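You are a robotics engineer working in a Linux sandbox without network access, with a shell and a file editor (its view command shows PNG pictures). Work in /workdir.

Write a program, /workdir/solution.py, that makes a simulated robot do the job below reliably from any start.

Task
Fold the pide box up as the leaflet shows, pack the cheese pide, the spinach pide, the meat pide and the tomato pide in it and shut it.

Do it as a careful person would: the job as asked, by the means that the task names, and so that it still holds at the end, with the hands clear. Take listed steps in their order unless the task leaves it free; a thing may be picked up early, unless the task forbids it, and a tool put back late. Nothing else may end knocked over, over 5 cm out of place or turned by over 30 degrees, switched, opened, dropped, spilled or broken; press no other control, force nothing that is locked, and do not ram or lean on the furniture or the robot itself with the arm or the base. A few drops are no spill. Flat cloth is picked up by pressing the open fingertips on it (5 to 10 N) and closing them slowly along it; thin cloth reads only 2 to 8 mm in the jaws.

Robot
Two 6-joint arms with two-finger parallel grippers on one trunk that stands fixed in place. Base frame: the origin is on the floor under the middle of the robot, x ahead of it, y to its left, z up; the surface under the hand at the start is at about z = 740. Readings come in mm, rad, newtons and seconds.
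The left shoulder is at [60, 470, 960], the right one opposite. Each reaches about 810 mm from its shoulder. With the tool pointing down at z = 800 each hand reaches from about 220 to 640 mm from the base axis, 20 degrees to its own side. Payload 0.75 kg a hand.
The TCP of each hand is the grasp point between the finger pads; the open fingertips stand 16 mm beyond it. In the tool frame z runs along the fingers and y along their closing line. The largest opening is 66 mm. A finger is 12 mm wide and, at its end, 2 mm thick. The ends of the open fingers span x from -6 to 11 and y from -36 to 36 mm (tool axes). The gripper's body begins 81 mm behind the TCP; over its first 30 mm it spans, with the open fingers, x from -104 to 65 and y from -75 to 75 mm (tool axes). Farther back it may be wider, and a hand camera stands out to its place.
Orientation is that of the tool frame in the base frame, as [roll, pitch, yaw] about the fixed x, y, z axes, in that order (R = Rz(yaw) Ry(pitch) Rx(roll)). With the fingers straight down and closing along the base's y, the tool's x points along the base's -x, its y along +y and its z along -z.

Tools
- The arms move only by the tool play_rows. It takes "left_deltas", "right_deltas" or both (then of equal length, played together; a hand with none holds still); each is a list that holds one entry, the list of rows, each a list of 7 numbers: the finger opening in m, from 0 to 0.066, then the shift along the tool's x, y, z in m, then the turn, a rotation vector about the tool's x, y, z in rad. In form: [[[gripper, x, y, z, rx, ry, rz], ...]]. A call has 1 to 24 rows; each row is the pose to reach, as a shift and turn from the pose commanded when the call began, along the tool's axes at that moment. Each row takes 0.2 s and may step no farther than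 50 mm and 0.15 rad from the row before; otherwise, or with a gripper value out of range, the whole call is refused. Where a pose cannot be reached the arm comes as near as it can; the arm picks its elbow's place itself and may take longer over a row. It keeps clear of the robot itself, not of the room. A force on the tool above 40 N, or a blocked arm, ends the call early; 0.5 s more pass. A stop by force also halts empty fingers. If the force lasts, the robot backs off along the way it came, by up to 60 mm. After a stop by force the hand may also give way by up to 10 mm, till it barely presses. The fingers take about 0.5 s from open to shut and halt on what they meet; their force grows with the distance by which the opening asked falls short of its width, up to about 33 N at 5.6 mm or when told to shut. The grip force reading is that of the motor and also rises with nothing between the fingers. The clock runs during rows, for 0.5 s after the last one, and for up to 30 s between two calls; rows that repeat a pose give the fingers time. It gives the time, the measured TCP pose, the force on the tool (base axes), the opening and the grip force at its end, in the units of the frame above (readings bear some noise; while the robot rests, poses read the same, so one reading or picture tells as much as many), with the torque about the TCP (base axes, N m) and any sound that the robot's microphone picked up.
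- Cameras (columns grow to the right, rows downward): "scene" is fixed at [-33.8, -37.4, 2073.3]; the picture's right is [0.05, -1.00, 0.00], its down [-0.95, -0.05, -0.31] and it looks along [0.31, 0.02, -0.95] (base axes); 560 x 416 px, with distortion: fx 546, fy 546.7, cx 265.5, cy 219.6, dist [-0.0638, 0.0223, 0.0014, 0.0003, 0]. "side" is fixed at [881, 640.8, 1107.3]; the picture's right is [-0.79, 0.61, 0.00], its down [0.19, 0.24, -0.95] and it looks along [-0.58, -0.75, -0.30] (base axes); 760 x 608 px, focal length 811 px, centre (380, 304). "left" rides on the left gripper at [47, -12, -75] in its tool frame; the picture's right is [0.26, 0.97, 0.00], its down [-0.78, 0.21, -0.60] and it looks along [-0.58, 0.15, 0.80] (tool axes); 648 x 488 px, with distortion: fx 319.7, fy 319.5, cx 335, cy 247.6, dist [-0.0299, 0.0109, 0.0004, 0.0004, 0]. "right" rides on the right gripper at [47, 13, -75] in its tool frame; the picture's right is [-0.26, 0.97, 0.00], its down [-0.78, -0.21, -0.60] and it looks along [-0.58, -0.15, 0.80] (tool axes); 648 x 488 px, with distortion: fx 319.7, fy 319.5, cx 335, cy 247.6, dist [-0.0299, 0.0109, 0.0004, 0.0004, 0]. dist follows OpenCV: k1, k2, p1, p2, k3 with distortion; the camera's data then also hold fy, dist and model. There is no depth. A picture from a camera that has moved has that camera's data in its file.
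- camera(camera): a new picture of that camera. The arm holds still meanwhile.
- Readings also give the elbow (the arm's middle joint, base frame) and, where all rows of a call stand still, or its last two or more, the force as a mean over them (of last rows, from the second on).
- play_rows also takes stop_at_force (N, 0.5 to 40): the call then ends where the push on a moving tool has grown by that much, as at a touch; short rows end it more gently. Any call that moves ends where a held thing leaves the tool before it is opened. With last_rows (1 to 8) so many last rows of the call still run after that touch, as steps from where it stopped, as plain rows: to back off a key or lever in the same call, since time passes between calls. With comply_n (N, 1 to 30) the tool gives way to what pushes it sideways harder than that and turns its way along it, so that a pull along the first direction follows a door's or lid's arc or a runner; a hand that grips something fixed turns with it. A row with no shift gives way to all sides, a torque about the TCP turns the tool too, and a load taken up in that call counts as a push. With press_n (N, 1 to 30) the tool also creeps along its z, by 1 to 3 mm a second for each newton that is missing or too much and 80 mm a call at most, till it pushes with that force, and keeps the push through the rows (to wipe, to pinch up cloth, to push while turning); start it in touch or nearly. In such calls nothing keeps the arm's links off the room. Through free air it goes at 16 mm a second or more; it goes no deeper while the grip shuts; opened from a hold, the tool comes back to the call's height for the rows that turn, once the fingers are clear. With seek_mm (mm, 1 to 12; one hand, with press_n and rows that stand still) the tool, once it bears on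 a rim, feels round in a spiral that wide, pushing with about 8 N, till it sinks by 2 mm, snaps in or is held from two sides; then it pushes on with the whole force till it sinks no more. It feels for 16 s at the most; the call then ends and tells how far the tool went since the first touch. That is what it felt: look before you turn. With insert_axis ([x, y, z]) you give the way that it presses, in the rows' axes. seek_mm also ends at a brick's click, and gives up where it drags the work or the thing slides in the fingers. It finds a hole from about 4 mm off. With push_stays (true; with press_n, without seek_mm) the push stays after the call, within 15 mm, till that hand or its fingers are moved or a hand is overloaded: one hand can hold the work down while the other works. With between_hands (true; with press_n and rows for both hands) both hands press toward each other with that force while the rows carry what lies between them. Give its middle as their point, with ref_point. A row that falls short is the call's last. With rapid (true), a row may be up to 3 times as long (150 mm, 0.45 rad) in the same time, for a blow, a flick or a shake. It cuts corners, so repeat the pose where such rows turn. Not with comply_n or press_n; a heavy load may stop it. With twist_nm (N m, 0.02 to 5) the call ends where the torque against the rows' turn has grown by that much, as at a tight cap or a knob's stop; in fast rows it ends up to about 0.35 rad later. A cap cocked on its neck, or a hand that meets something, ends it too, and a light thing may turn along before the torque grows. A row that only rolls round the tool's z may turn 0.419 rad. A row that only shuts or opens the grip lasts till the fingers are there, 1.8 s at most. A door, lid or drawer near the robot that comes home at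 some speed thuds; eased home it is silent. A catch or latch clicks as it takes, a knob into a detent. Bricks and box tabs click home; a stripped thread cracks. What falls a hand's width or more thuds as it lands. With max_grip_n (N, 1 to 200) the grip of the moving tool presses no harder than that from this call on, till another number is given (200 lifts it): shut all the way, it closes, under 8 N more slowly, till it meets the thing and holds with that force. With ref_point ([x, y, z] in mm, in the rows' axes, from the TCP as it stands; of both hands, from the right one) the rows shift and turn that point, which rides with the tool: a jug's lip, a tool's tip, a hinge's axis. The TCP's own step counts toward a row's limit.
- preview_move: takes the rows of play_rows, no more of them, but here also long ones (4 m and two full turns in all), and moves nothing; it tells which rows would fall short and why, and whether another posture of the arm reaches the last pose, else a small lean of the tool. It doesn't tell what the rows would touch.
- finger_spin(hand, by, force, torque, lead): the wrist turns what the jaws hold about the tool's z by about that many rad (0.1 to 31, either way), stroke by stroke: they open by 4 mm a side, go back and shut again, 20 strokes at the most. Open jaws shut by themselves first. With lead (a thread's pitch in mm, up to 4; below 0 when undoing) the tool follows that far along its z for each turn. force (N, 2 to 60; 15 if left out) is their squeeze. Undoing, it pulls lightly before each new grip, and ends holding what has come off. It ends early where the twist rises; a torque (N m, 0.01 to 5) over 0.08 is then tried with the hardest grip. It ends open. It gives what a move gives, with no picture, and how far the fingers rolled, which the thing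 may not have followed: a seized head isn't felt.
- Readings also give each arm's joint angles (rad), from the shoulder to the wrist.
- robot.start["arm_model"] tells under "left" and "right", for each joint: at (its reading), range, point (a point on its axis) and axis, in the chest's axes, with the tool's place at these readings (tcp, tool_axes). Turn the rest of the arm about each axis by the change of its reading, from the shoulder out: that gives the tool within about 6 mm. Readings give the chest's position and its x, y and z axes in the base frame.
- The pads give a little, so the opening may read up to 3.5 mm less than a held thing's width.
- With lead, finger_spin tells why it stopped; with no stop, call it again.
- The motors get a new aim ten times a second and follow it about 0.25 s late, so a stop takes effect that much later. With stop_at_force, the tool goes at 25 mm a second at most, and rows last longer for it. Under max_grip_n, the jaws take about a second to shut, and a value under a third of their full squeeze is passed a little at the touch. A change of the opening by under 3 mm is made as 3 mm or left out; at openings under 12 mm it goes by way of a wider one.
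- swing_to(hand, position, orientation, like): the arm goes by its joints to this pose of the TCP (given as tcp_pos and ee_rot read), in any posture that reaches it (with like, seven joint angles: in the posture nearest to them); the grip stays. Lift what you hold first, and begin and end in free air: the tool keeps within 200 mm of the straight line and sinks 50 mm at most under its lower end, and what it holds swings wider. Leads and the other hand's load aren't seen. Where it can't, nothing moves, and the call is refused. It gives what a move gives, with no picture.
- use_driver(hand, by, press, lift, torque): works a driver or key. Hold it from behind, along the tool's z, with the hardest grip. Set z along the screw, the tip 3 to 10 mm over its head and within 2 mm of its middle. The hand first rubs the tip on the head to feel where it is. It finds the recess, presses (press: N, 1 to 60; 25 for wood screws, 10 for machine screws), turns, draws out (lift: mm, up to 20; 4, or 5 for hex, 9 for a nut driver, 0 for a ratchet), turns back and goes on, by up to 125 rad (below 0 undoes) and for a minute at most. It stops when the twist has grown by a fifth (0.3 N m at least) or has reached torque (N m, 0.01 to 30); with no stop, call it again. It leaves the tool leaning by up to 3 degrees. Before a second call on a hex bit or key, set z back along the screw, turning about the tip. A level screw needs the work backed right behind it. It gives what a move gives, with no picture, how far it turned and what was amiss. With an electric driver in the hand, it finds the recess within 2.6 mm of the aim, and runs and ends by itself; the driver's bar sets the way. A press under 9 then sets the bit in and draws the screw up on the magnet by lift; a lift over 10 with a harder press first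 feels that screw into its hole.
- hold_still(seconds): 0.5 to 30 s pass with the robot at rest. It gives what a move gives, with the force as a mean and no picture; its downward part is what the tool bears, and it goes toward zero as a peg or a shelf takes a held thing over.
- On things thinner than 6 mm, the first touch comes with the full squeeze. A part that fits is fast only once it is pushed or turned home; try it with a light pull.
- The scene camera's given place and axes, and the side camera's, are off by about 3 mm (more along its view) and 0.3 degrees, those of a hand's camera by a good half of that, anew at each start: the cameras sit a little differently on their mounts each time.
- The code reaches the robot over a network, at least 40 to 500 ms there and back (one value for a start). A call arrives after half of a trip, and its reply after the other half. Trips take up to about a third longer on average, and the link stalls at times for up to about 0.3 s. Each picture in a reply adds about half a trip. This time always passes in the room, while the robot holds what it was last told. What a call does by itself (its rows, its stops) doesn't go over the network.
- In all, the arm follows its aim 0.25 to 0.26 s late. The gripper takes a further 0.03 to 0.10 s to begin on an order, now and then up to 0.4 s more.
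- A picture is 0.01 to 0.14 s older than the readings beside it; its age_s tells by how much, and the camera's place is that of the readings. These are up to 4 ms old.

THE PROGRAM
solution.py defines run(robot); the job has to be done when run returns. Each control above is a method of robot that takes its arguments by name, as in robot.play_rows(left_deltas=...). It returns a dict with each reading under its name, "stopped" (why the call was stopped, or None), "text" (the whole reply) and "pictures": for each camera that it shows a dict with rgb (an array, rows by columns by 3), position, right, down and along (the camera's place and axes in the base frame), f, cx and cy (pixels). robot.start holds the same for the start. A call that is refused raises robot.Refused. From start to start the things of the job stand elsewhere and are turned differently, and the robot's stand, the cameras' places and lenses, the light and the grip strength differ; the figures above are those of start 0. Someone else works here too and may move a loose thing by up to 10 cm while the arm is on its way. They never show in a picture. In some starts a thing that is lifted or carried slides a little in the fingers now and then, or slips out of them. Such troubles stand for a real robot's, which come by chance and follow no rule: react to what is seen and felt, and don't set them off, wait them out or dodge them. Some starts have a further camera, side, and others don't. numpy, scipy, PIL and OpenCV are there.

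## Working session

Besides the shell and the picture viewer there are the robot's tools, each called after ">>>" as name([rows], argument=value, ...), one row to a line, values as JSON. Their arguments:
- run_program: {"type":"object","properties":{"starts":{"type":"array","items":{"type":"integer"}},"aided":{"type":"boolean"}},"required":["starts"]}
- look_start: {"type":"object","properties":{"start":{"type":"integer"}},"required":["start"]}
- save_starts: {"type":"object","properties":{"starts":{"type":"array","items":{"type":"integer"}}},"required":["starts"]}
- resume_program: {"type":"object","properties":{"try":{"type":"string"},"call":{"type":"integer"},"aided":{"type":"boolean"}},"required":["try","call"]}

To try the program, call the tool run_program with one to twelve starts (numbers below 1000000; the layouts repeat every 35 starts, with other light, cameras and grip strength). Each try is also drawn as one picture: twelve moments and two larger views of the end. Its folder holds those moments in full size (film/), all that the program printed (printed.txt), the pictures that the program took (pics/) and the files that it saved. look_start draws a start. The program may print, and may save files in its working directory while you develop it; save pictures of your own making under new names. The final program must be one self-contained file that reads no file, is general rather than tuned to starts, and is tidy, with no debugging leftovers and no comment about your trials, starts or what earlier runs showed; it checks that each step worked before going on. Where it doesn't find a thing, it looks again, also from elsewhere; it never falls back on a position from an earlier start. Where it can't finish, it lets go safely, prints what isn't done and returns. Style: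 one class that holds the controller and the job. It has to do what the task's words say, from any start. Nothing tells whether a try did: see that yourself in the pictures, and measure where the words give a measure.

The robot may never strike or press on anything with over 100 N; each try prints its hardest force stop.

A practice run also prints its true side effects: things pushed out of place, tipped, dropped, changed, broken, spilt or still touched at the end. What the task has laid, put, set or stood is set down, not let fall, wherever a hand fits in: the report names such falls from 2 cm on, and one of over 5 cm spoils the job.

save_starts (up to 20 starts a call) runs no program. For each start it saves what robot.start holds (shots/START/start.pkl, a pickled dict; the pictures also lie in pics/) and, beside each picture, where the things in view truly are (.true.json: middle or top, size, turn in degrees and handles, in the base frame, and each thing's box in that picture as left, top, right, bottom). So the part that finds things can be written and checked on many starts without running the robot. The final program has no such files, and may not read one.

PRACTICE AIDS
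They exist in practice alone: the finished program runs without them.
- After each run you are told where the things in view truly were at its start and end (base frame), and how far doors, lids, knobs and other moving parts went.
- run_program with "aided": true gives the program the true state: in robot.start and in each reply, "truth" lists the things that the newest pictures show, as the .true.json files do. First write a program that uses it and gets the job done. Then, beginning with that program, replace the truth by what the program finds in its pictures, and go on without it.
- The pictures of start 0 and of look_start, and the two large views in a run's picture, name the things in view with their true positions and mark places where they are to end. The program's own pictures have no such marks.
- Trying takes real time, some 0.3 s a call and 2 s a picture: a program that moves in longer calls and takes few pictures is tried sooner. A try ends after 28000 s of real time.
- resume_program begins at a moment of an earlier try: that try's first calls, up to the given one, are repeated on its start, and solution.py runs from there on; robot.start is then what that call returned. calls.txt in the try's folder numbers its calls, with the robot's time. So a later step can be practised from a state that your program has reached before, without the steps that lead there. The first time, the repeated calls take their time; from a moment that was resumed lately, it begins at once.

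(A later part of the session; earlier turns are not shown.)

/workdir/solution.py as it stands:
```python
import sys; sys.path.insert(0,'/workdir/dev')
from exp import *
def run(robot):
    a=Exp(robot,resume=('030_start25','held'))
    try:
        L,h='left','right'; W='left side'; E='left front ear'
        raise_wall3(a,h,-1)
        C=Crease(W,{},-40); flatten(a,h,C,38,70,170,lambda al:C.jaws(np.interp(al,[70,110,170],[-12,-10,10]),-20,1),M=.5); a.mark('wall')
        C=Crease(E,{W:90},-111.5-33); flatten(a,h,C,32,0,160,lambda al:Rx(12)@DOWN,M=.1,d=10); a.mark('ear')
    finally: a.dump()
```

```bash
cd /workdir; cat dev/core.py
```

```text
import numpy as np, time, pickle, cv2, copy
from scipy.spatial.transform import Rotation as Rot
np.set_printoptions(precision=1,suppress=True,linewidth=200)
HANDS=('left','right'); DRY=[]
def vec(*a): return np.array(a,float)
def rx(a): c,s=np.cos(a),np.sin(a); return np.array([[1,0,0],[0,c,-s],[0,s,c]])
def ry(a): c,s=np.cos(a),np.sin(a); return np.array([[c,0,s],[0,1,0],[-s,0,c]])
def rz(a): c,s=np.cos(a),np.sin(a); return np.array([[c,-s,0],[s,c,0],[0,0,1]])
def Rx(d): return rx(np.radians(d))
def Ry(d): return ry(np.radians(d))
def Rz(d): return rz(np.radians(d))
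def rotvec(R): return Rot.from_matrix(R).as_rotvec()
def turn(v): return cv2.Rodrigues(np.asarray(v,float))[0]
def wrap(a): return (a+np.pi)%(2*np.pi)-np.pi
DOWN=np.diag([-1.,1,-1])
SHOULDER={'left':vec(60,470,960),'right':vec(60,-470,960)}
SIGN={'left':vec(-1,1,1,-1,1,-1),'right':vec(1,1,1,1,1,1)}
UPPER=vec(59.55,0,300); L1=np.hypot(300,59.55); A1=np.arctan2(59.55,300); L2=300.; L3=199.7
def slack(h,q):
    """Sag and half dead band of each joint."""
    p,R,ax,pt=frames(h,q); e,w=pt[2],pt[3]
    t=sum(np.cross(c-pt[0],[0,0,-m])@ax[1] for c,m in ((pt[0]*.2+e*.8,.00785),((e+w)/2,.00883),(w+R[:,2]*80,.00883)))
    return vec(0,2.17*t-9,0.5,0,1,0)/1000,vec(2.8,6.9+1.71*abs(t),7.8,2.5,4.7,2.5)/1000
def frames(h,q):
    R1=rz(q[0]); R2=R1@ry(q[1]); e=SHOULDER[h]+R2@UPPER; R3=R2@ry(q[2]); w=e+R3[:,2]*L2
    R4=R3@rz(q[3]); R6=R4@ry(q[4])@rz(q[5])
    return w+R6[:,2]*L3,R6,np.array([[0,0,1],R1[:,1],R1[:,1],R3[:,2],R4[:,1],R6[:,2]]),np.array([SHOULDER[h],SHOULDER[h],e,w,w,w])
def fk(h,q): return frames(h,q)[:2]
def ik(h,p,R):
    w=p-R[:,2]*L3-SHOULDER[h]; q1=np.arctan2(w[1],w[0]); r=np.hypot(w[0],w[1])
    c=(r*r+w[2]**2-L1*L1-L2*L2)/(2*L1*L2)
    if abs(c)>1: return None
    b=np.arccos(c); q2=np.arctan2(r,w[2])-np.arctan2(L2*np.sin(b),L1+L2*np.cos(b))-A1; q3=b+A1
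    M=(rz(q1)@ry(q2+q3)).T@R
    return vec(q1,q2,q3,np.arctan2(M[1,2],M[0,2]),np.arccos(np.clip(M[2,2],-1,1)),np.arctan2(M[2,1],-M[2,0]))
KP=vec(170,280,330,60,150,15)
RUB=vec(0.15,0.7,1.2,0.18,0.35,0.02)
def six(F): return np.r_[F,np.zeros(6-len(F))]
def jac(h,q):
    p,R,ax,pt=frames(h,q); return np.vstack([np.cross(ax,p-pt).T/1000,ax.T])
class Arms:
    def __init__(s,robot):
        s.robot=robot; s.marks={}; s.r=robot.start; s.log=[]; s.pics=[]; s.n=0; s.out=open('out.txt','w',buffering=1)
        if 'left_joint angles' not in s.r: return
        s.cmd={h:(s.read_pose(h)[0]+[0,0,3],DOWN) for h in HANDS}
        s.aim={h:s.joints(h) for h in HANDS}; s.side={h:np.zeros(6) for h in HANDS}; s.bias={h:np.zeros(12) for h in HANDS}
        s.cov={h:np.diag(np.r_[[.005]*3,[.003]*3,[.001,.005,.004,.002,.002,.001],[.001,.003,.002,.001,.001,.001]]**2) for h in HANDS}
        s.gap={h:66. for h in HANDS}; s.off={h:np.zeros(6) for h in HANDS}; s.load={h:np.zeros(3) for h in HANDS}; s.way={h:np.zeros(6) for h in HANDS}
        s.truth={t['name']:t for t in (s.r.get('truth') or [])}
    def say(s,*a): print(f'[{s.n} {s.r["time_s"]:.0f}s]',*a,file=s.out)
    def read_pose(s,h): return np.array(s.r[h+'_tcp_pos']),Rot.from_euler('xyz',s.r[h+'_ee_rot']).as_matrix()
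    def joints(s,h): return np.array(s.r[h+'_joint angles'])[[0,1,3,4,5,6]]*SIGN[h]
    def force(s,h):
        """Force on the fingertips, with the joints' friction taken out."""
        J=jac(h,s.joints(h)); t=J.T@np.r_[s.r[h+'_wrist_force'],s.r[h+'_torque']]+RUB*s.way[h]; w=1/(RUB*.4+.1)
        return np.linalg.lstsq(J[:3].T*w[:,None],t*w,rcond=None)[0]
    def error(s,h,q): return s.off[h]
    def true_fk(s,h,q): return fk(h,q+s.error(h,q))
    def true_ik(s,h,p,R):
        q=ik(h,p,R)
        if q is None: raise ValueError(f'{h} cannot reach {p}')
        return q-s.error(h,q-s.error(h,q))
    def pose(s,h):
        q=s.joints(h); p,R=s.true_fk(h,q); return p+s.read_pose(h)[0]-fk(h,q)[0],R
    def goal(s,h): return s.true_fk(h,s.aim[h])
    def give(s,h,q,F): return jac(h,q).T@six(F)/KP
    def play(s,paths,learn=True,hold=0,**kw):
        """paths: hand -> [(joints, gap, force)], played together."""
        n=max(len(p) for p in paths.values()); seq={}; start={h:s.joints(h) for h in paths}
        for h,p in paths.items():
            p=list(p)+[p[-1]]*(n-len(p)+hold); seq[h]=[]; last=s.aim[h]; s.side[h]=np.zeros(6)
            for q,g,F in p:
                give=s.give(h,q,F); c=q+give; step=np.clip((q-last)/0.002,-1,1)
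                if step.any() or not s.side[h].any(): s.side[h]=step+(1-abs(step))*np.clip(give/0.008,-1,1)
                last=q
                sag,band=slack(h,q); c=c-sag-s.bias[h][:6]+(band+s.bias[h][6:])*s.side[h]; c[2]=max(c[2],0.3)
                seq[h].append((*fk(h,c),g))
            s.aim[h],s.gap[h],s.load[h]=p[-1]
        rows={h:[] for h in seq}; last={h:s.cmd[h] for h in seq}
        for i in range(n+hold):
            d={h:(seq[h][i][0]-last[h][0],rotvec(last[h][1].T@seq[h][i][1])) for h in seq}
            m=int(max(1,max(np.ceil(max(np.linalg.norm(a)/49,np.linalg.norm(b)/0.147)) for a,b in d.values())))
            for h in seq:
                rows[h]+=[(last[h][0]+d[h][0]*(k+1)/m,last[h][1]@turn(d[h][1]*(k+1)/m),seq[h][i][2]) for k in range(m)]; last[h]=seq[h][i][:2]
        n=len(next(iter(rows.values()))); per=int(np.ceil(n/np.ceil(n/24)))
        for i in range(0,n,per):
            a={}
            for h,p in rows.items():
                p0,R0=s.cmd[h]
                a[h+'_deltas']=[[[float(np.clip(g,0,66))/1000,*(R0.T@(q-p0)/1000),*rotvec(R0.T@R)] for q,R,g in p[i:i+per]]]
                s.cmd[h]=p[i:i+per][-1][:2]
                F=np.eye(18); F[:3,3:6]=np.cross(np.eye(3),s.cmd[h][0]-p0).T/1000; s.cov[h]=F@s.cov[h]@F.T
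            s.r=s.robot.play_rows(**a,**kw); s.n+=1
            extra=[l for l in s.r['text'].split('\n') if not l.split(':')[0] in s.r and 'allow a turn' not in l and 'stops so far' not in l]
            if extra or s.r['stopped']: s.say('   !!',s.r['stopped'],extra)
            if s.r['stopped'] or 'out of reach' in s.r['text']:
                for h in rows:
                    s.cmd[h]=s.read_pose(h); s.aim[h]=s.joints(h); s.side[h]=np.zeros(6); s.load[h]=np.zeros(3)
                    s.cov[h][:6,:6]+=np.diag([.005]*3+[.015]*3)**2
                return False
        for h in rows:
            q=s.joints(h); moved=np.abs(q-start[h]); s.way[h]=np.where(moved>0.002,s.side[h],s.way[h]*(s.way[h]*s.side[h]>0))
            s.log.append((h,s.aim[h].copy(),q,s.side[h].copy(),s.bias[h].copy(),np.r_[s.r[h+'_wrist_force'],s.r[h+'_torque']],learn,ik(h,*s.cmd[h])))
            if learn and s.aim[h][2]>0.5 and not s.load[h].any(): s.learn(h,q,moved)
        return True
    def learn(s,h,q,moved):
        P=s.cov[h]; P[6:12,6:12]+=np.diag(vec(.5,2,2,.5,1,.5)/1000)**2*min(1,moved[:3].max()/.3)
        H=np.c_[np.linalg.inv(jac(h,q)),np.eye(6),-np.diag(s.side[h])]
        noise=np.where((moved>.004)&(abs(s.side[h])>.99),vec(1.5,1.5,2,3,2.5,3),vec(4,20,10,5,6,5))/1000
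        K=P@H.T@np.linalg.inv(H@P@H.T+np.diag(noise**2)); x=K@(q-s.aim[h]); s.cov[h]=P-K@H@P
        s.cmd[h]=(s.cmd[h][0]+x[:3]*1000,turn(x[3:6])@s.cmd[h][1]); s.bias[h]=s.bias[h]+x[6:]
    def line(s,h,pts,v=35,w=7):
        """pts: [(position, orientation, gap, force)], None keeps; straight tool paths, v mm and w degrees a row."""
        p0,R0=s.goal(h); g0=s.gap[h]; F0=six(s.load[h]); out=[]
        for p,R,g,*F in pts:
            p=p0 if p is None else np.array(p,float); R=R0 if R is None else R; g=g0 if g is None else g; F=six(F[0]) if F else np.zeros(6)
            d=rotvec(R0.T@R); n=int(max(1,np.ceil(np.linalg.norm(p-p0)/v),np.ceil(np.degrees(np.linalg.norm(d))/w),np.ceil(np.linalg.norm(F-F0)/5)))
            out+=[(s.true_ik(h,p0+(p-p0)*t,R0@turn(d*t)),g0+(g-g0)*t,F0+(F-F0)*t) for t in np.arange(1,n+1)/n]
            p0,R0,g0,F0=p,R,g,F
        return out
    def jline(s,h,p,R,g=None,F=None,v=40):
        q0=s.aim[h]; q=s.true_ik(h,np.array(p,float),R); p0,R0=s.goal(h)
        n=int(max(1,np.ceil(np.linalg.norm(p-p0)/v),np.ceil(np.abs(q-q0).max()/0.125)))
        return [(q0+(q-q0)*(i+1)/n,s.gap[h] if g is None else g,np.zeros(3)) for i in range(n)]
    def go(s,h,p,R=None,g=None,v=35,w=7,**kw): return s.play({h:s.line(h,[(p,R,g)],v,w)},**kw)
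    def show(s,h,tag=''):
        p,R=s.pose(h); c,C=s.goal(h)
        s.say(tag,h,'goal',c,'d',p-c,'rot',np.degrees(rotvec(R@C.T)),'F',s.force(h),'gap',s.r[h+'_finger_gap'],'gf',s.r[h+'_grasp_force'])
    def look(s,c):
        r=s.robot.camera(camera=c); s.n+=1
        s.seen={t['name']:t for t in (r.get('truth') or [])}; s.truth.update(s.seen)
        p=r['pictures'][c]; p['name']=c; p['q']={h:s.joints(h) for h in HANDS}; p['tool']={h:s.read_pose(h) for h in HANDS}; p['side']={h:s.side[h].copy() for h in HANDS}
        p['gap']={h:s.r[h+'_finger_gap'] for h in HANDS}; p['truth']=s.seen; p['n']=s.n
        s.pics.append(p); return p
    def angles(s,c='scene',tag=''):
        s.look(c); b=s.seen.get('pide box')
        s.say(tag,'box',(b['centre'],b['yaw'],b['tilt']) if b else None,{n[9:]:t['now'] for n,t in s.seen.items() if 'now' in t and abs(t['now'])>0.6})
    def now(s,n): return 45 if DRY else s.truth['pide box '+n]['now']
    def dump(s):
        s.mark(); pickle.dump((s.log,s.pics),open('log.pkl','wb')); pickle.dump(s.marks,open('marks.pkl','wb'))
    def mark(s,name='end'):
        s.marks[name]=copy.deepcopy({k:v for k,v in s.__dict__.items() if k not in ('robot','log','pics','out','marks','r')}|{'r':{k:v for k,v in s.r.items() if k!='pictures'}}); s.say('MARK',name,s.n)
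    def resume(s,run,name='end'):
        s.__dict__.update(pickle.load(open(f'/workdir/runs/{run}/marks.pkl','rb'))[name])
```

```bash
cd /workdir; cat dev/exp.py; cat dev/dry.py
```

```text
from core import *
from util import boxpose
OFF={25:{'left':[-49,-7,16,73,-76,108],'right':[-17,13,-17,10,45,-27]}}
TIP=np.array([[-4,0,16],[6,0,16],[-4,1.5,16],[6,1.5,16]])
class Exp(Arms):
    def __init__(s,robot,start=25,resume=None):
        super().__init__(robot)
        if resume: return s.resume(*resume)
        s.off={h:np.array(OFF[start][h])/1000 for h in HANDS}; s.dz={h:0. for h in HANDS}
        s.setbox()
    def setbox(s):
        o,y=boxpose(s.truth) if not any(abs(t.get('now',0))>1 for t in s.truth.values()) else (s.truth['pide box']['centre'][:2],s.truth['pide box']['yaw'])
        s.o=vec(*o,740); s.B=Rz(y)
    def tool(s,h,tip,R,f=0,g=0,F=(0,0,0),low=True):
        """TCP pose in the base frame for the pad tip of finger f (box frame); with low, tip z is that of its lowest corner."""
        loc=vec(1,f*g/2,16); p=np.array(tip,float)-R@loc
        if low:
            c=np.vstack([(TIP*[1,k,1]+[0,k*g/2,0]) for k in ((f,) if f else (-1,1))]); p[2]=tip[2]-(c@R.T)[:,2].min()
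        F=s.B@np.array(F,float)
        return s.o+s.B@p+[0,0,s.dz[h]],s.B@R,g,np.r_[F,np.cross(s.B@R@loc/1000,F)]
    def tip(s,h,f=0):
        p,R=s.pose(h); return s.B.T@(p+R@vec(1,f*s.r[h+'_finger_gap']/2,16)-s.o)-[0,0,s.dz[h]]
    def to(s,h,pts,v=35,w=7,**kw): return s.play({h:s.line(h,pts,v,w)},**kw)
    def fly(s,h,pt): s.play({h:s.jline(h,*pt)})
    def st(s,h,f=0,tag=''):
        s.say(tag,h,'tip',s.tip(h,f),'err',s.B.T@(s.pose(h)[0]-s.goal(h)[0]),'F',s.B.T@s.force(h),'gap',s.r[h+'_finger_gap'],s.r[h+'_grasp_force'])
    def press(s,h,tip,R,f=0,g=0,force=6,keep=0):
        tip=np.array(tip,float)
        s.to(h,[s.tool(h,tip+[0,0,14],R,f,g),s.tool(h,tip+[0,0,8],R,f,g)],v=20); s.st(h,f,'above'); d=-3.; F0=s.force(h)[2]
        while True:
            d+=3
            s.to(h,[s.tool(h,tip-[0,0,d],R,f,g)],v=5,learn=False); s.st(h,f,'press')
            if s.force(h)[2]-F0>force or d>14: break
        s.dz[h]+=s.pose(h)[0][2]-s.tool(h,tip,R,f,g)[0][2]; s.say('dz',s.dz[h])
        if keep: s.to(h,[s.tool(h,tip,R,f,g,(0,0,-keep))],learn=False); s.st(h,f,'keep')
        else: s.aim[h]=s.true_ik(h,*s.tool(h,tip,R,f,g)[:2]); s.load[h]=vec(0,0,-6)
    def drag(s,spots,o,yaw,F=8,v=8):
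        """spots: hand -> (tip, R, f, g) in the box frame; the hands already press there."""
        o0,y0=s.o.copy(),np.degrees(np.arctan2(s.B[1,0],s.B[0,0])); n=int(np.ceil(max(np.linalg.norm(vec(*o,740)-o0),abs(yaw-y0)*3)/v)); P={h:[] for h in spots}
        for t in np.arange(1,n+1)/n:
            s.o=o0+(vec(*o,740)-o0)*t; s.B=Rz(y0+(yaw-y0)*t)
            for h,sp in spots.items():
                p,R,g,f=s.tool(h,*sp,F=(0,0,-F)); P[h].append((s.true_ik(h,p,R),g,f))
        s.play(P,learn=False)
    def up(s,h,d=40): s.to(h,[(s.goal(h)[0],None,None),(s.goal(h)[0]+[0,0,d],None,None)],v=20)
    def pin(s,h,panel,ang,xy,R,g,F=(0,0,0),z=0):
        """TCP at a point of a panel, orientation given in the panel's flat frame."""
        t,M=place(panel,ang); return s.o+s.B@(t+M@vec(*xy,1.45+z))+[0,0,s.dz[h]],s.B@M@R,g,s.B@np.array(F,float)
HINGE={'right side':(None,111.5,0,(0,-1,0)),'left side':(None,-111.5,0,(0,1,0)),
 'right front ear':('right side',0,-83.1,(-1,0,0)),'left front ear':('left side',0,-83.1,(-1,0,0)),
 'right back ear':('right side',0,83.3,(1,0,0)),'left back ear':('left side',0,83.3,(1,0,0)),
 'front wall':(None,0,-86.5,(-1,0,0)),'wall top':('front wall',0,-134.4,(-1,0,0)),'inner wall':('wall top',0,-141.2,(-1,0,0)),
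 'back wall':(None,0,86.7,(1,0,0)),'lid':('back wall',0,134.7,(1,0,0)),'lid flap':('lid',0,297.7,(1,0,0)),
 'right lid wing':('lid',107,0,(0,-1,0)),'left lid wing':('lid',-107,0,(0,1,0))}
def place(n,ang):
    if n is None: return np.zeros(3),np.eye(3)
    par,x,y,ax=HINGE[n]; t,M=place(par,ang); R=turn(np.radians(ang.get(n,0))*vec(*ax)); c=vec(x,y,1.45)
    return t+M@(c-R@c),M@R
def at(n,ang,x,y,z=0):
    t,M=place(n,ang); return t+M@vec(x,y,1.45+z)
def frame(y,b):
    y=np.array(y,float); b=np.array(b,float); z=-(b-(b@y)*y); z/=np.linalg.norm(z); return np.c_[np.cross(y,z),y,z]
def pinch(a,h,panel,ang,xy,b,g,back=7,F=(0,0,0),flip=1):
    """Jaws round a panel: the point `back` mm behind the tips at xy of the panel."""
    t,M=place(panel,ang); R=frame(flip*M[:,2],b); return a.tool(h,t+M@vec(*xy,1.45)+R[:,2]*back,R,0,g,F,low=False)
from util import LOC
def refit(a,c='scene',tag=''):
    a.angles(c,tag)
    if DRY: return
    ang={n[9:]:t['now'] for n,t in a.truth.items() if 'now' in t}; a.ang=ang
    P=[(at(n,ang,*l)[:2],a.seen['pide box '+n]['centre'][:2]) for n,l in LOC.items() if 'pide box '+n in a.seen]
    if 'pide box inside' in a.seen: P.append(((0,1.5),a.seen['pide box inside'].get('top',a.seen['pide box inside'].get('centre'))[:2]))
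    if 'pide box' in a.seen: P.append(((0,0),a.seen['pide box']['centre'][:2]))
    A,B=(np.array(x,float) for x in zip(*P)); H=(A-A.mean(0)).T@(B-B.mean(0)); y=np.arctan2(H[0,1]-H[1,0],H[0,0]+H[1,1])
    a.B=rz(y); a.o=vec(*(B.mean(0)-a.B[:2,:2]@A.mean(0)),740); a.say('   fit',a.o[:2],round(np.degrees(y),1),len(P),np.abs(A@a.B[:2,:2].T+a.o[:2]-B).max().round(1))
def after(rest,al): return rest+.61*max(0,al-rest-13.6)
def held(a,h,panel,ang,xy,Rloc,g,F=(0,0,0),dz=0):
    """Rigid grasp: tips at xy of the panel, tool orientation given in the panel's flat frame."""
    t,M=place(panel,ang); return a.tool(h,t+M@vec(*xy,1.45)+[0,0,dz],M@Rloc,0,g,F,low=False)
def steps(a0,a1,d=7): n=int(np.ceil(abs(a1-a0)/d)); return [a0+(a1-a0)*(i+1)/n for i in range(n)]
def sidewall(a,h,sx,rest=16):
    W=('left' if sx<0 else 'right')+' side'; E=W[:-4]+'front ear'; lam=10; X=sx*133
    def R(phi): return Rx(-phi)@Ry(-sx*lam)@DOWN
    def edge(al): c,s=np.cos(np.radians(al)),np.sin(np.radians(al)); return vec(X,-83.1-59.5*c-1.5*s,1.45+59.5*s-1.5*c)
    th=-33; o=(edge(rest)[2]-2.5)/np.cos(np.radians(th)); d=vec(0,np.sin(np.radians(-th)),-np.cos(np.radians(th)))
    def ride(al,back=0,g=None):
        r=np.radians(al-th); return a.tool(h,edge(al)+o*d+[0,-back,0],R(th),-1,o/np.tan(r)+3/np.sin(r)-2 if g is None else g,low=False)
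    p=ride(rest,16,45)
    a.to(h,[(a.goal(h)[0]+[0,-5,18],None,66),(p[0]+[0,0,25],p[1],45)]); a.to(h,[p],v=10); a.st(h,-1,'before the ear')
    a.to(h,[ride(rest,0,40),ride(rest)]+[ride(al) for al in steps(rest,90+th,7)]+[ride(90+th,0,0)],v=8,learn=False,hold=2); a.st(h,0,'pinched'); a.angles(h)
    xy=(X,-83.1-59.5+o)
    def loc(gam): return Rx(90)@Ry(sx*gam)@DOWN
    a.to(h,[held(a,h,E,{E:e},xy,loc(-lam),0) for e in steps(90+th,113)+steps(113,78)+steps(78,113)+steps(113,88)],learn=False)
    a.to(h,[held(a,h,E,{E:88},xy,loc(-lam),25)],learn=False,hold=1); refit(a,h,'ear set'); a.mark('ear'+W)
    b=0
    for l0,l1 in ((8,45),(-5,45),(-15,45)):
        gam=b-l0; top=min(92,gam+l1); xy=(sx*(111.5+27-gam/6),-83.1-14-gam/8)
        a.to(h,[held(a,h,E,{E:88,W:b},xy,loc(gam),20)],v=15,learn=False); a.to(h,[held(a,h,E,{E:88,W:b},xy,loc(gam),0)],learn=False); a.st(h,0,'grasp')
        a.to(h,[held(a,h,E,{E:88,W:w},xy,loc(gam),0) for w in steps(b,top)],learn=False); a.st(h,0,top); a.angles(h)
        r=after(b,top); path=[]
        if top==92:
            for k in range(2): path+=steps(top,r+10)+steps(r+10,top); r=after(r,top)
        a.to(h,[held(a,h,E,{E:88,W:w},xy,loc(gam),0) for w in path+steps(top,r+4)]+[held(a,h,E,{E:88,W:r+4},xy,loc(gam),20)],learn=False,hold=1)
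        a.say('expect',r); refit(a,h); b=r if DRY else a.ang[W]
    a.up(h,70); a.mark(W)
def cs(d): return np.cos(np.radians(d)),np.sin(np.radians(d))
def settle(peak): return min(peak,max(10,.57*(peak-11)))
class Crease:
    """A fold line: points and tool poses round it, in the box frame. `at` is the flat coordinate along the line."""
    def __init__(s,name,ang={},at=0.):
        par,x,y,ax=HINGE[name]; t,M=place(par,ang); s.w=M@vec(*ax); s.n=M[:,2]; s.u=np.cross(s.n,s.w)
        s.c=t+M@(vec(x,y,1.45)+at*np.abs(ax)); s.name=name
    def out(s,al): c,n=cs(al); return s.u*c+s.n*n
    def point(s,al,r,t=0.): return s.c+r*s.out(al)+t*s.out(al+90)
    def jaws(s,phi,lam=0.,flip=1):
        """Tool tilted phi with the fold and lam toward +w; finger `flip` is the outer one."""
        c,n=cs(lam); return frame(flip*s.out(phi),s.out(phi+90)*c+s.w*n)
def prise(a,h,C,r,lam,flip,inner=2.,top=36):
    """Pinch-up of a flat panel of length r."""
    f=-flip; tip=C.point(0,-inner,1.55); out=C.point(0,65-inner,-1.45)
    def R(phi): return C.jaws(phi,lam,flip)
    a.fly(h,a.tool(h,tip+[0,0,70],R(-7),f,66))
    a.to(h,[a.tool(h,tip+[0,0,20],R(-7),f,66)],v=20); a.to(h,[a.tool(h,out+[0,0,8],R(-7),-f,66)],v=20); a.st(h,-f)
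    a.to(h,[a.tool(h,out,R(-7),-f,66,(0,0,-14))],v=4,learn=False); a.st(h,-f,'outer'); zo=a.tip(h,-f)[2]
    a.to(h,[a.tool(h,tip,R(1),f,66,(0,0,-14))],w=3,learn=False); a.st(h,f,'inner'); zi=a.tip(h,f)[2]
    def gapz(): return (a.tip(h,-f)[2]-zo)-(a.tip(h,f)[2]-zi)
    phi=1-np.degrees((gapz()-.5)/65); a.dz[h]+=zi-a.tool(h,tip,R(1),f,66)[0][2]+a.dz[h]+740-(a.B.T@a.true_fk(h,a.aim[h])[1]@vec(1,f*33,16))[2]
    a.to(h,[a.tool(h,tip,R(phi),f,66,(0,0,-18))],w=3,learn=False); a.st(h,f,'level'); a.say('phi',phi,'outer above table',gapz(),'dz',a.dz[h])
    d=phi+np.degrees(2.5/62)
    def pt(al,sq=5,F=18):
        e=C.point(al,r,-1)-tip; return a.tool(h,tip,R(d+np.degrees(np.arctan2(e@C.n,e@C.u))),f,np.linalg.norm(e)-sq,(0,0,-F))
    a.to(h,[pt(0,0),pt(0,3),pt(0,5),pt(0,5)],learn=False); a.st(h,f,'squeezed')
    a.to(h,[pt(al) for al in steps(0,top,4)],learn=False); a.st(h,f,top); a.angles(h)
    a.to(h,[pt(al) for al in steps(top,18,4)]+[pt(16,2),pt(16,-1),pt(16,-4)],learn=False); a.st(h,f,'released'); a.angles(h)
def ride(a,h,C,r,rest,phi,lam,flip,o=None,g0=45):
    """Takes a raised panel by its faces; returns the overlap."""
    R=C.jaws(phi,lam,flip); b=C.out(phi+90); o=o or (C.point(rest,r,-1.5)[2]-2.5-abs(5*cs(lam)[1]))/b[2]
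    def pt(al,back=0,g=None):
        c,n=cs(al-phi); return a.tool(h,C.point(al,r,-1.5)-o*b+back*C.u,R,flip,(lambda x:x*(x>4))(min(g0,o*c/n+3/n-2)) if g is None else g,low=False)
    p=pt(rest,12,g0)
    a.to(h,[(p[0]+[0,0,o+22],p[1],g0)]); a.to(h,[p],v=10); a.st(h,flip,'before '+C.name)
    a.to(h,[pt(rest,0,g0-3),pt(rest)]+[pt(al) for al in steps(rest,90+phi,7)]+[pt(90+phi,0,0)],v=8,learn=False,hold=2); a.st(h,0,'pinched')
    return o
def bend(a,h,C,s,al,lam,flip,g=0,F=(0,0,0)): return a.tool(h,C.point(al,s),C.jaws(al-90,lam,flip),0,g,F,low=False)
def lift(a,h,d=50,g=None): a.to(h,[(a.goal(h)[0]+[0,0,d],None,g)])
def raise_wall(a,h,sx,strokes=((8,45),(-5,45))):
    W=('left' if sx<0 else 'right')+' side'; E=W[:-4]+'front ear'; C=Crease(E,{},sx*131); lam=10*sx
    prise(a,h,C,59.5,lam,-1); a.mark('prised'+W); lift(a,h,15,66)
    C=Crease(E,{},sx*133); o=ride(a,h,C,59.5,14,-33,lam,-1)
    a.to(h,[bend(a,h,C,59.5-o,e,lam,-1) for e in steps(57,88)]+[bend(a,h,C,59.5-o,88,lam,-1,12)],learn=False)
    def loc(gam): return Rx(90)@Ry(sx*gam)@DOWN
    b=0
    for l0,l1 in strokes:
        gam=b-l0; top=min(92,gam+l1); xy=(sx*(111.5+27-gam/6),-83.1-14-gam/8)
        a.to(h,[held(a,h,E,{E:88,W:b},xy,loc(gam),12)],v=15,learn=False); a.to(h,[held(a,h,E,{E:88,W:b},xy,loc(gam),0)],learn=False); a.st(h,0,'grasp')
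        a.to(h,[held(a,h,E,{E:88,W:w},xy,loc(gam),0) for w in steps(b,top)],learn=False); a.st(h,0,top); a.angles(h); r=settle(top-2)
        a.to(h,[held(a,h,E,{E:88,W:w},xy,loc(gam),0) for w in steps(top,r+4)]+[held(a,h,E,{E:88,W:r+4},xy,loc(gam),12)],learn=False,hold=1); b=r
    lift(a,h,60,50); refit(a,h,'raised'); a.mark('raised'+W)
def break_wall(a,h,sx,rest,phi,at=-45,lam=15):
    W=('left' if sx<0 else 'right')+' side'; C=Crease(W,{},at); lam=lam*sx; flip=-sx
    o=ride(a,h,C,48.1,rest,phi,lam,flip,o=20,g0=60); a.angles(h); s=48.1-o
    a.to(h,[bend(a,h,C,s,al,lam,flip) for al in steps(90+phi,112)],learn=False); a.st(h); a.angles(h)
    a.to(h,[bend(a,h,C,s,al,lam,flip) for al in steps(112,136)],learn=False); a.st(h); a.angles(h); a.mark('over'+W)
    def push(al):
        phi=np.interp(al,[136,172],[46,3]); F=np.interp(al,[136,145,172],[0,10,16]); g=np.interp(al,[136,140,172],[0,8,30])
        return a.tool(h,C.point(al,s,-1.5),C.jaws(phi,lam,flip),flip,g,(0,0,-F),low=False)
    a.to(h,[push(al) for al in steps(136,172,4)],learn=False); a.st(h,flip); a.angles(h)
    a.to(h,[push(al) for al in steps(172,136,4)]+[bend(a,h,C,s,al,lam,flip) for al in steps(136,92)]+[bend(a,h,C,s,92,lam,flip,30)],learn=False); a.st(h); lift(a,h,60); refit(a,h,'broken'); a.mark('broken'+W)
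def shove(a,o,yaw):
    L,Rr='left','right'; sp={L:((-10,110,3),Rx(-30)@DOWN,0,0),Rr:((-10,-90,3),Rx(30)@DOWN,0,0)}
    a.play({h:a.jline(h,*a.tool(h,vec(*t)+[0,0,50],R)) for h,(t,R,f,g) in sp.items()})
    a.play({h:a.line(h,[a.tool(h,vec(*t)+[0,0,10],R)],v=15) for h,(t,R,f,g) in sp.items()})
    a.play({h:a.line(h,[a.tool(h,t,R,F=(0,0,-7))],v=4) for h,(t,R,f,g) in sp.items()},learn=False)
    for h in sp: a.st(h)
    y0=np.degrees(np.arctan2(a.B[1,0],a.B[0,0])); d=vec(*o,740)-a.o; a.drag(sp,(vec(*o,740)+d*(5/np.linalg.norm(d)))[:2],yaw+np.clip(yaw-y0,-3,3),F=7)
    refit(a,'left','dragged')
    a.play({h:a.line(h,[(a.pose(h)[0],None,None),(a.pose(h)[0]+[0,0,60],None,None)]) for h in sp},learn=False); refit(a,'scene','dragged')
def hold(a,h,xy,F=9,R=None):
    R=Rx(-30 if h=='left' else 30)@DOWN if R is None else R
    a.fly(h,a.tool(h,[*xy,75],R)); a.to(h,[a.tool(h,[*xy,10],R)],v=20); a.to(h,[a.tool(h,[*xy,3],R,F=(0,0,-F))],v=4,learn=False); a.st(h,0,'holds')
def unhold(a,h,d=70): a.to(h,[(a.pose(h)[0],None,None),(a.pose(h)[0]+[0,0,d],None,None)],learn=False)
def raise_wall2(a,h,sx,top=85):
    W=('left' if sx<0 else 'right')+' side'; E=W[:-4]+'front ear'; lam=10*sx
    lift(a,h,15,66); C=Crease(E,{},sx*135); o=ride(a,h,C,59.5,14,-33,lam,-1)
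    a.to(h,[bend(a,h,C,59.5-o,e,lam,-1) for e in steps(57,90)],learn=False)
    P=(sx*136,-142.6+o-6)
    def pt(w,g=0,F=0):
        c,n=cs(np.interp(w,[0,top],[10,45])); t=Crease(W).out(w+90+62)
        return pinch(a,h,E,{E:90,W:w},P,(-sx*n,0,c),g,back=6,F=F*t)
    for w0,w1 in ((0,30),(30,60),(60,top)):
        a.to(h,[pt(w,0,5) for w in steps(w0,w1,5)],learn=False); a.st(h,0,w1); a.angles(h)
    r=settle(top); t,M=place(E,{E:90,W:top}); Rl=M.T@a.B.T@pt(top)[1]
    def back(w,e,g=0):
        t,M=place(E,{E:e,W:w}); return a.tool(h,t+M@(vec(*P,1.45)+6*Rl[:,2]),M@Rl,0,g,low=False)
    a.to(h,[back(w,90) for w in steps(top,r+4)]+[back(r+4,90,30),back(r+4,80,60)],learn=False,hold=1)
    lift(a,h,50,60); refit(a,h,'raised'); a.mark('raised'+W)

def raise_wall3(a,h,sx,lean=18,over=132,emax=55):
    W=('left' if sx<0 else 'right')+' side'; E=W[:-4]+'front ear'; lam=lean*sx
    lift(a,h,15,66); C=Crease(E,{},sx*136); o=ride(a,h,C,59.5,14,emax-90,lam,-1)
    P=(sx*(136-6*cs(lean)[1]),-142.6+o-6)
    def pt(w,e=None,g=0,F=0):
        e=np.interp(w,[0,35,85],[emax,emax-5,0]) if e is None else e; c,n=cs(np.interp(w,[0,85],[-lean,60])); t,M=place(E,{E:e,W:w})
        return pinch(a,h,E,{E:e,W:w},P,M@vec(sx*n,-c,0),g,back=6,F=F*Crease(W).out(w+90+e*.7))
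    for w0,w1 in ((0,40),(40,85)):
        a.to(h,[pt(w,F=5) for w in steps(w0,w1,5)],learn=False,max_grip_n=16); a.st(h,0,w1); a.angles(h)
    a.look('left')
    a.to(h,[pt(w,0) for w in steps(85,over,6)],learn=False,max_grip_n=200); a.st(h,0,over); a.angles(h); r=settle(over)
    a.to(h,[pt(w,0) for w in steps(over,r+6)]+[pt(r+6,0,25)],learn=False,hold=1)
    p,R=a.goal(h); a.to(h,[(p-R[:,2]*35,None,None)]); refit(a,h,'raised'); a.mark('raised'+W)
def flatten(a,h,C,s,rest,top,tool,M=.5,d=7):
    """Presses a panel over with the closed fingertips; tool(al) gives the orientation."""
    def pt(al,off=0,F=0): return a.tool(h,C.point(al,s,-3.5-off),tool(al),0,0,F*C.out(al+90),low=False)
    p=pt(rest,14); a.fly(h,(p[0]+[0,0,40],p[1],0)); a.to(h,[p],v=15); a.st(h,0,'behind '+C.name)
    def F(al): return M/s*1000*np.clip((al-rest)/(top-rest),0,1)
    a.to(h,[pt(al,0,F(al)) for al in [rest]+steps(rest,top,d)],v=8,learn=False); a.st(h,0,'flat'); a.angles(h); r=settle(top)
    a.to(h,[pt(al,0,M/s*1000*np.clip((al-r)/(top-r),0,1)*.6) for al in steps(top,r-8,d*1.5)]+[pt(r-8,10)],v=12,learn=False); lift(a,h,45); refit(a,h,'rest')
"""Runs solution.py against an ideal robot, to catch unreachable poses and typos."""
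import sys,runpy,os,numpy as np,collections
sys.path.insert(0,'/workdir/dev'); import core,exp
os.makedirs('/tmp/dry',exist_ok=True); os.chdir('/tmp/dry')
from scipy.spatial.transform import Rotation as Rot
worst={}
def play(s,paths,learn=True,hold=0,**kw):
    for h,p in paths.items():
        for q,g,F in p:
            c=q+s.give(h,q,F)
            if c[2]<.5 or q[2]<.5 or abs(q[3])>3 or abs(q[5])>3 or q[4]>2.15 or q[4]<.15 or q[1]>1.2: worst[(s.n,h)]=np.round(q,2)
        s.aim[h],s.gap[h],s.load[h]=p[-1]; q=s.aim[h]; P,R=core.fk(h,q); j=q*core.SIGN[h]
        s.r[h+'_joint angles']=[j[0],j[1],0,*j[2:]]; s.r[h+'_tcp_pos']=P; s.r[h+'_ee_rot']=Rot.from_matrix(R).as_euler('xyz'); s.r[h+'_finger_gap']=s.gap[h]
    s.n+=1; s.r['time_s']+=.9+.2*max(len(p) for p in paths.values()); return True
core.Arms.play=play; core.Arms.look=lambda s,c:None; core.Arms.angles=lambda s,c='',tag='':None; core.Arms.dump=lambda s:print('time',s.r['time_s'],'calls',s.n)
core.DRY.append(1)
import pickle,util
S=int(sys.argv[1]) if len(sys.argv)>1 else 25
class Rb: start=pickle.load(open(f'/workdir/shots/{S}/start.pkl','rb'))|{'truth':list(util.truth(S).values())}
if len(sys.argv)>2: Rb.start={}
runpy.run_path('/workdir/solution.py')['run'](Rb())
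np.set_printoptions(precision=2)
for k,v in worst.items(): print(k,v)
```

```bash
cd /workdir; cat dev/util.py dev/flat.py dev/mont.py dev/last.sh; cat runs/030_start25/out.txt; ls runs/030_start25 runs/030_start25/pics
```

```text
import numpy as np, json, pickle, cv2, glob, os
from scipy.spatial.transform import Rotation as Rot
np.set_printoptions(precision=2,suppress=True,linewidth=200)
def Rm(rpy): return Rot.from_euler('xyz',rpy).as_matrix()
def Rz(a): return Rot.from_euler('z',a,degrees=True).as_matrix()
def Ry(a): return Rot.from_euler('y',a,degrees=True).as_matrix()
def Rx(a): return Rot.from_euler('x',a,degrees=True).as_matrix()
def loadpic(path):
    c=json.load(open(path[:-4]+'.json')); c['rgb']=cv2.imread(path)[:,:,::-1].copy(); return c
def camRt(c):
    R=np.array([c['right'],c['down'],c['along']],float).T
    u,s,vt=np.linalg.svd(R); return u@vt,np.array(c['position'],float)
def proj(c,P,Rt=None):
    R,t=Rt if Rt is not None else camRt(c)
    Q=(np.asarray(P,float)-t)@R
    x=Q[...,0]/Q[...,2]; y=Q[...,1]/Q[...,2]
    d=c.get('dist'); 
    if d is not None:
        r2=x*x+y*y; k=1+d[0]*r2+d[1]*r2*r2
        x,y=x*k+2*d[2]*x*y+d[3]*(r2+2*x*x), y*k+d[2]*(r2+2*y*y)+2*d[3]*x*y
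    return np.stack([c['f']*x+c['cx'],c.get('fy',c['f'])*y+c['cy']],-1)
def ray(c,uv,Rt=None):
    R,t=Rt if Rt is not None else camRt(c)
    K=np.array([[c['f'],0,c['cx']],[0,c.get('fy',c['f']),c['cy']],[0,0,1]])
    n=cv2.undistortPoints(np.array(uv,float).reshape(-1,1,2),K,np.array(c.get('dist',[0]*5),float)).reshape(-1,2)
    return t,np.c_[n,np.ones(len(n))]@R.T
def onplane(c,uv,z,Rt=None):
    t,d=ray(c,uv,Rt); return t+d*((z-t[2])/d[:,2])[:,None]
def truth(s):
    T={}
    for f in glob.glob(f'/workdir/shots/{s}/pics/*.true.json'):
        for t in json.load(open(f))['things']: T[t['name']]=t
    return T
LOC={'right back ear':(135.5,110.5),'left back ear':(-135.5,110.5),'right lid wing':(125.5,219.7),'left lid wing':(-125.5,219.7),'back wall':(0,110.8),'lid':(0,216.3),'right side':(135.6,0),'left side':(-135.6,0),'front wall':(0,-110.6),'lid flap':(0,317.6),'left front ear':(-135.5,-112.4),'right front ear':(135.5,-112.4),'wall top':(0,-138.2),'inner wall':(0,-165)}
def boxpose(T):
    A=[(0,0)];B=[T['pide box']['centre'][:2]]
    for n,l in LOC.items():
        if 'pide box '+n in T: A.append(l);B.append(T['pide box '+n]['centre'][:2])
    A=np.array(A,float);B=np.array(B);a=A-A.mean(0);b=B-B.mean(0)
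    yaw=np.degrees(np.arctan2((a[:,0]*b[:,1]-a[:,1]*b[:,0]).sum(),(a*b).sum())) if len(A)>2 else T['pide box']['yaw']
    c=B.mean(0)-Rz(yaw)[:2,:2]@A.mean(0)
    return c,yaw
def rectify(c,org,yaw,xr,yr,s,z=743,Rt=None):
    X,Y=np.meshgrid(np.arange(xr[1],xr[0],-1/s),np.arange(yr[1],yr[0],-1/s),indexing='ij')
    P=np.stack([X,Y,X*0],-1)@Rz(yaw).T+[org[0],org[1],z]
    uv=proj(c,P,Rt).astype(np.float32)
    return cv2.remap(c['rgb'],uv[...,0],uv[...,1],cv2.INTER_CUBIC)
def save(p,im): cv2.imwrite(p,np.ascontiguousarray(im[:,:,::-1]))
from util import *
from scipy.ndimage import map_coordinates
HALF=[(0,-187),(43,-187),(45.5,-190),(77,-190),(79.5,-187),(106,-187),(109.3,-142.6),(146.3,-142.6),(157.7,-121.7),(157.7,-83.3),(159.6,-83.3),(159.6,83),(157.3,83),(157.3,116.7),(147,137.3),(112,137.3),(107,140.7),(115,142.7),(123.3,148.3),(132.3,158.3),(139.7,170),(146,184.3),(146.3,276.3),(109,290),(108.7,297.3),(103.7,297.7),(92.3,337.5),(0,337.5)]
def outline(half=None,step=5):
    half=half or HALF
    P=np.array(half+[(-x,y) for x,y in half[-2:0:-1]],float); Q=np.roll(P,-1,0); pts=[];nr=[]
    for a,b in zip(P,Q):
        L=np.linalg.norm(b-a)
        if L<8: continue
        n=max(1,int((L-5)/step)); d=(b-a)/L
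        for s in np.linspace(3,L-3,n+1): pts.append(a+d*s); nr.append((d[1],-d[0]))
    return np.array(pts),np.array(nr)
def chroma(rgb):
    f=cv2.GaussianBlur(rgb.astype(np.float32),(0,0),0.8)+4
    return np.log(f[...,0]/f[...,1]),f.mean(2)
def fitcam(c,org,yaw,Rt=None,Ls=(30,22,14,8,5,4,3),prior=(0.08,15)):
    R,t=Rt or camRt(c); R0,t0=R,t; F,B=chroma(c['rgb']); p2,n2=outline(); Rb=Rz(yaw); o=np.array([*org,0])
    N=np.c_[n2,0*n2[:,0]]@Rb.T; P=np.c_[p2,0*p2[:,0]+743]@Rb.T+o
    facing=((t-P)*N).sum(1)>0; P[facing,2]=741.5
    for L in Ls:
        uv=proj(c,P,(R,t)); T=np.cross([0,0,1],N); e=proj(c,P+T,(R,t))-uv; e/=np.linalg.norm(e,axis=1)[:,None]
        n=np.c_[e[:,1],-e[:,0]]; n*=np.sign(((proj(c,P+N,(R,t))-uv)*n).sum(1))[:,None]
        s=np.arange(-L-3,L+3.01,0.5); S=uv[:,None]+s[None,:,None]*n[:,None]
        ok=(((P-t)@R)[:,2]>30)&(uv[:,0]>4)&(uv[:,0]<F.shape[1]-5)&(uv[:,1]>4)&(uv[:,1]<F.shape[0]-5)
        f=map_coordinates(F,[S[...,1],S[...,0]],order=1,mode='nearest'); b=map_coordinates(B,[S[...,1],S[...,0]],order=1,mode='nearest')
        g=f[:,4:-8]-f[:,8:-4]; wide=f[:,:-12]-f[:,12:]
        g=np.where((wide>0.22)&(b[:,:-12]>45)&(b[:,12:]>45),g,0); k=g.argmax(1); i=np.arange(len(k)); ok&=g[i,k]>0.08
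        w=np.clip(g-0.6*g.max(1)[:,None],0,None)*(np.abs(np.arange(g.shape[1])-k[:,None])<5); d=(w*s[6:-6]).sum(1)/(w.sum(1)+1e-9)
        tgt=(uv*n).sum(1)+d
        for it in range(5):
            def res(x): return ((proj(c,P[ok],(Rot.from_rotvec(x[:3]).as_matrix()@R,t+x[3:]))*n[ok]).sum(1)-tgt[ok])
            r=res(np.zeros(6)); J=np.array([(res(np.eye(6)[j]*1e-4)-r)/1e-4 for j in range(6)]).T
            sc=max(0.6,L/5); w=1/(1+(r/sc)**2)/sc**2*0.3
            W=np.diag([prior[0]**-2]*3+[prior[1]**-2]*3); x0=np.r_[Rot.from_matrix(R@R0.T).as_rotvec(),t-t0]
            Hs=J.T@(J*w[:,None])+W; x=-np.linalg.solve(Hs,J.T@(w*r)+W@x0); R=Rot.from_rotvec(x[:3]).as_matrix()@R; t=t+x[3:]
    return (R,t),dict(n=int((np.abs(r)<1.2).sum()),m=int(ok.sum()),rms=float(np.median(np.abs(r))) if ok.any() else 9,sd=np.sqrt(np.diag(np.linalg.inv(Hs))))
CAM={'left':np.array([47,-12.5,-75.]),'right':np.array([47,13,-75.])}

def coarse(c,org,yaw,tcp):
    R,t=camRt(c); F,B=chroma(c['rgb']); F=cv2.GaussianBlur(F,(0,0),2); p2,n2=outline(step=10); Rb=Rz(yaw); o=np.array([*org,0])
    M=np.clip((F-0.02)/0.1,-1,1)*(B>45)
    Pi=np.c_[p2-n2*6,0*p2[:,0]+743]@Rb.T+o; Po=np.c_[p2+n2*6,0*p2[:,0]+743]@Rb.T+o; P=np.r_[Pi,Po]; out=[]
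    g=np.arange(-12,12.1,1.5)
    for a in g:
      for b in g:
        for d in np.arange(-15,15.1,2.5):
            D=Rot.from_rotvec([a,b,d],degrees=True).as_matrix(); Rt=(D@R,tcp+D@(t-tcp))
            uv=proj(c,P,Rt).round().astype(int); ok=(uv>=0).all(1)&(uv[:,0]<F.shape[1])&(uv[:,1]<F.shape[0])&(((P-Rt[1])@Rt[0])[:,2]>30)
            v=np.zeros(len(P)); v[ok]=M[uv[ok,1],uv[ok,0]]; i,e=v[:len(Pi)],v[len(Pi):]
            out.append(((np.clip(i,0,1)*np.clip(-e,0,1)).sum()-(np.clip(-i,0,1)).sum()*.5,Rt))
    out.sort(key=lambda a:-a[0]); return out[0][1]
import sys,glob,cv2,numpy as np
d=sys.argv[1]; sel=sys.argv[2]; cols=int(sys.argv[3]) if len(sys.argv)>3 else 4; w=int(sys.argv[4]) if len(sys.argv)>4 else 420
f=[x for x in sorted(glob.glob(d+'/pics/*.png'),key=lambda x:int(x.split('/')[-1].split('_')[0])) if '/000_' not in x]
f=eval('f['+sel+']') if ':' in sel else [f[int(i)] for i in sel.split(',')]
ims=[]
for x in f:
    im=cv2.resize(cv2.imread(x),(w,w*3//4),interpolation=cv2.INTER_AREA)
    if x.endswith('t.png'): im=im[::-1,::-1].copy()
    cv2.putText(im,x.split('/')[-1][:-4],(4,16),0,.5,(0,255,255),1); ims.append(im)
while len(ims)%cols: ims.append(ims[0]*0)
cv2.imwrite('/tmp/v.png',np.vstack([np.hstack(ims[i:i+cols]) for i in range(0,len(ims),cols)]))
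#!/bin/bash
ls -d /workdir/runs/*start${1}* | sort | tail -1
[22 33s] holds left tip [ 60.7  -29.56   5.78] err [0.72 0.45 2.02] F [-2.96  3.93 12.41] gap 0.0 18.1
[22 33s] MARK held 22
[25 38s] before left front ear right tip [-135.3  -145.69    4.16] err [-0.26  0.19  0.81] F [-1.64 -0.22 -0.47] gap 44.9 0.1
[26 42s] pinched right tip [-135.11 -110.18   38.51] err [-0.08 -0.6  -1.03] F [1.86 2.33 0.04] gap 2.8 10.7
[28 46s] 30 right tip [-111.01  -85.21   52.54] err [-2.13 -2.09 -0.99] F [-8.82 -5.82  3.08] gap 2.3 9.9
[29 46s]  box ([364.0, -53.0, 741.0], 6.0, 0) {'left front ear': 91.2, 'left side': 26.1}
[30 48s] 60 right tip [-81.74 -85.8   42.62] err [ 0.1  -2.67 -1.31] F [-7.36 -5.24  6.46] gap 2.5 10.5
[31 48s]  box ([364.0, -53.0, 741.0], 6.0, 0) {'left front ear': 90.9, 'left side': 58.5}
[32 50s] 85 right tip [-65.4  -86.91  23.6 ] err [ 0.31 -3.81 -2.58] F [-5.44 -4.05  6.36] gap 2.5 10.7
[33 50s]  box ([364.0, -53.0, 741.0], 6.0, 0) {'left front ear': 90.2, 'left side': 84.9}
[36 55s] raised box ([364.0, -53.0, 741.0], 6.0, 0) {'left front ear': 51.9, 'left side': 41.7}
[36 55s]    fit [363.8 -52.6] 6.0 11 0.5
[36 55s] MARK raisedleft side 36
[38 61s] before left side right tip [-161.51  -43.69   12.76] err [0.76 1.16 0.4 ] F [-0.02  0.29 -1.42] gap 60.3 0.0
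[39 64s] pinched right tip [-113.88  -45.37   28.7 ] err [-3.23 -0.27 -0.86] F [-0.98  0.52 -2.42] gap 3.7 7.1
[40 64s]  box ([363.0, -54.0, 742.0], 6.0, 0) {'left side': 87.7, 'left front ear': 51.8}
[41 66s]  right tip [-110.96  -43.17   28.11] err [-9.8   2.02  0.57] F [-12.48  -4.13   4.6 ] gap 8.1 17.8
[42 66s]  box ([366.0, -51.0, 742.0], 5.0, 0) {'left side': 93.1, 'left front ear': 51.8, 'front wall': -0.7}
[43 68s]  right tip [-106.    -38.46   29.52] err [-14.34   6.84   8.23] F [-19.95  -6.83  15.66] gap 20.0 24.2
[44 68s]  box ([373.0, -48.0, 744.0], 4.0, 1) {'left side': 97.4, 'left front ear': 51.5, 'front wall': -6.8, 'right front ear': -3.3, 'wall top': 5.3, 'back wall': 1.6, 'right back ear': 1.5}
[44 68s] MARK overleft side 44
[45 72s]  right tip [-96.42 -42.8    7.31] err [-12.28   2.59   0.23] F [-7.09  4.89 10.04] gap 29.9 0.0
[46 72s]  box ([382.0, -45.0, 741.0], 5.0, 0) {'left front ear': 51.0, 'left side': 87.2, 'right front ear': 1.2, 'wall top': 1.3, 'right back ear': 1.3}
[47 76s]  right tip [-109.87  -44.63   28.12] err [ 0.7   0.46 -1.4 ] F [ 0.11  2.26 -0.72] gap 30.4 1.1
[49 78s] broken box ([376.0, -51.0, 741.0], 4.0, 0) {'right side': 1.1, 'left front ear': 50.5, 'left side': 54.7, 'wall top': 1.2, 'right back ear': 1.3, 'inner wall': 0.9}
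[49 78s]    fit [376.33 -51.08] 4.3 12 0.6
[49 78s] MARK brokenleft side 49
[49 78s] MARK end 49
runs/030_start25:
calls.txt
film
film.png
log.pkl
marks.pkl
out.txt
pics
printed.txt
solution.py

runs/030_start25/pics:
024_right.json
024_right.png
037_right.json
037_right.png
040_right.json
040_right.png
042_right.json
042_right.png
046_right.json
046_right.png
052_right.json
052_right.png
054_right.json
054_right.png
056_right.json
056_right.png
059_right.json
059_right.png
063_right.json
063_right.png
```

View /workdir/start0/pics/000_side.png

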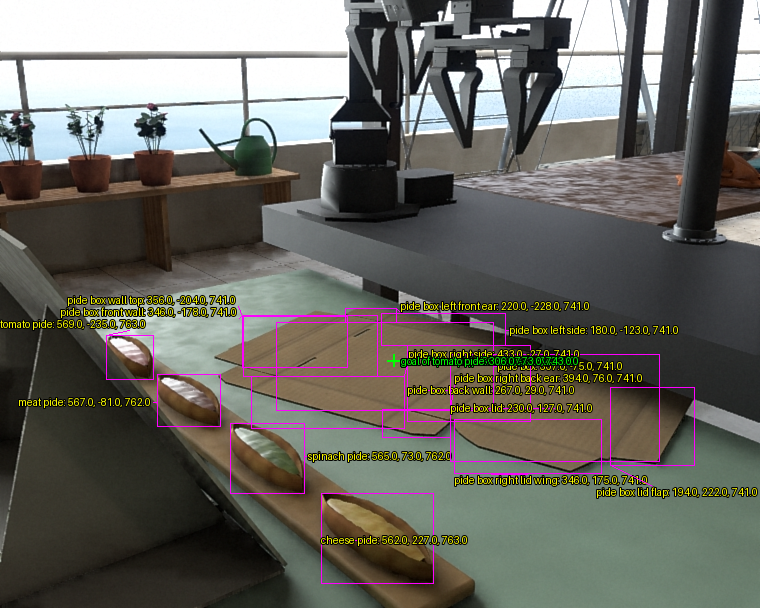

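View /workdir/start0/pics/000_scene.png

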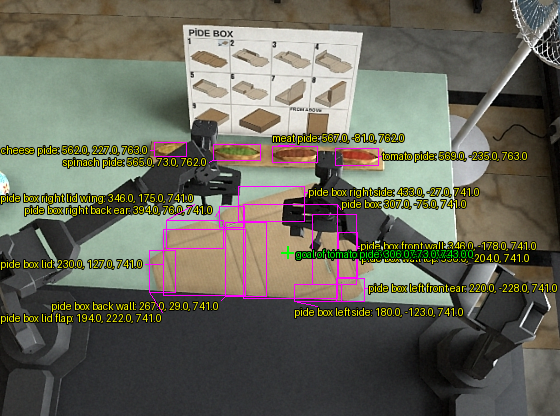

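```bash
cd /workdir; sed -i 's/\[-12,-10,10\]),-20,1)/[-12,-10,10]),-8,1)/' solution.py; python3 dev/dry.py 25 r
```

```text
time 82.69999999999999 calls 41
```

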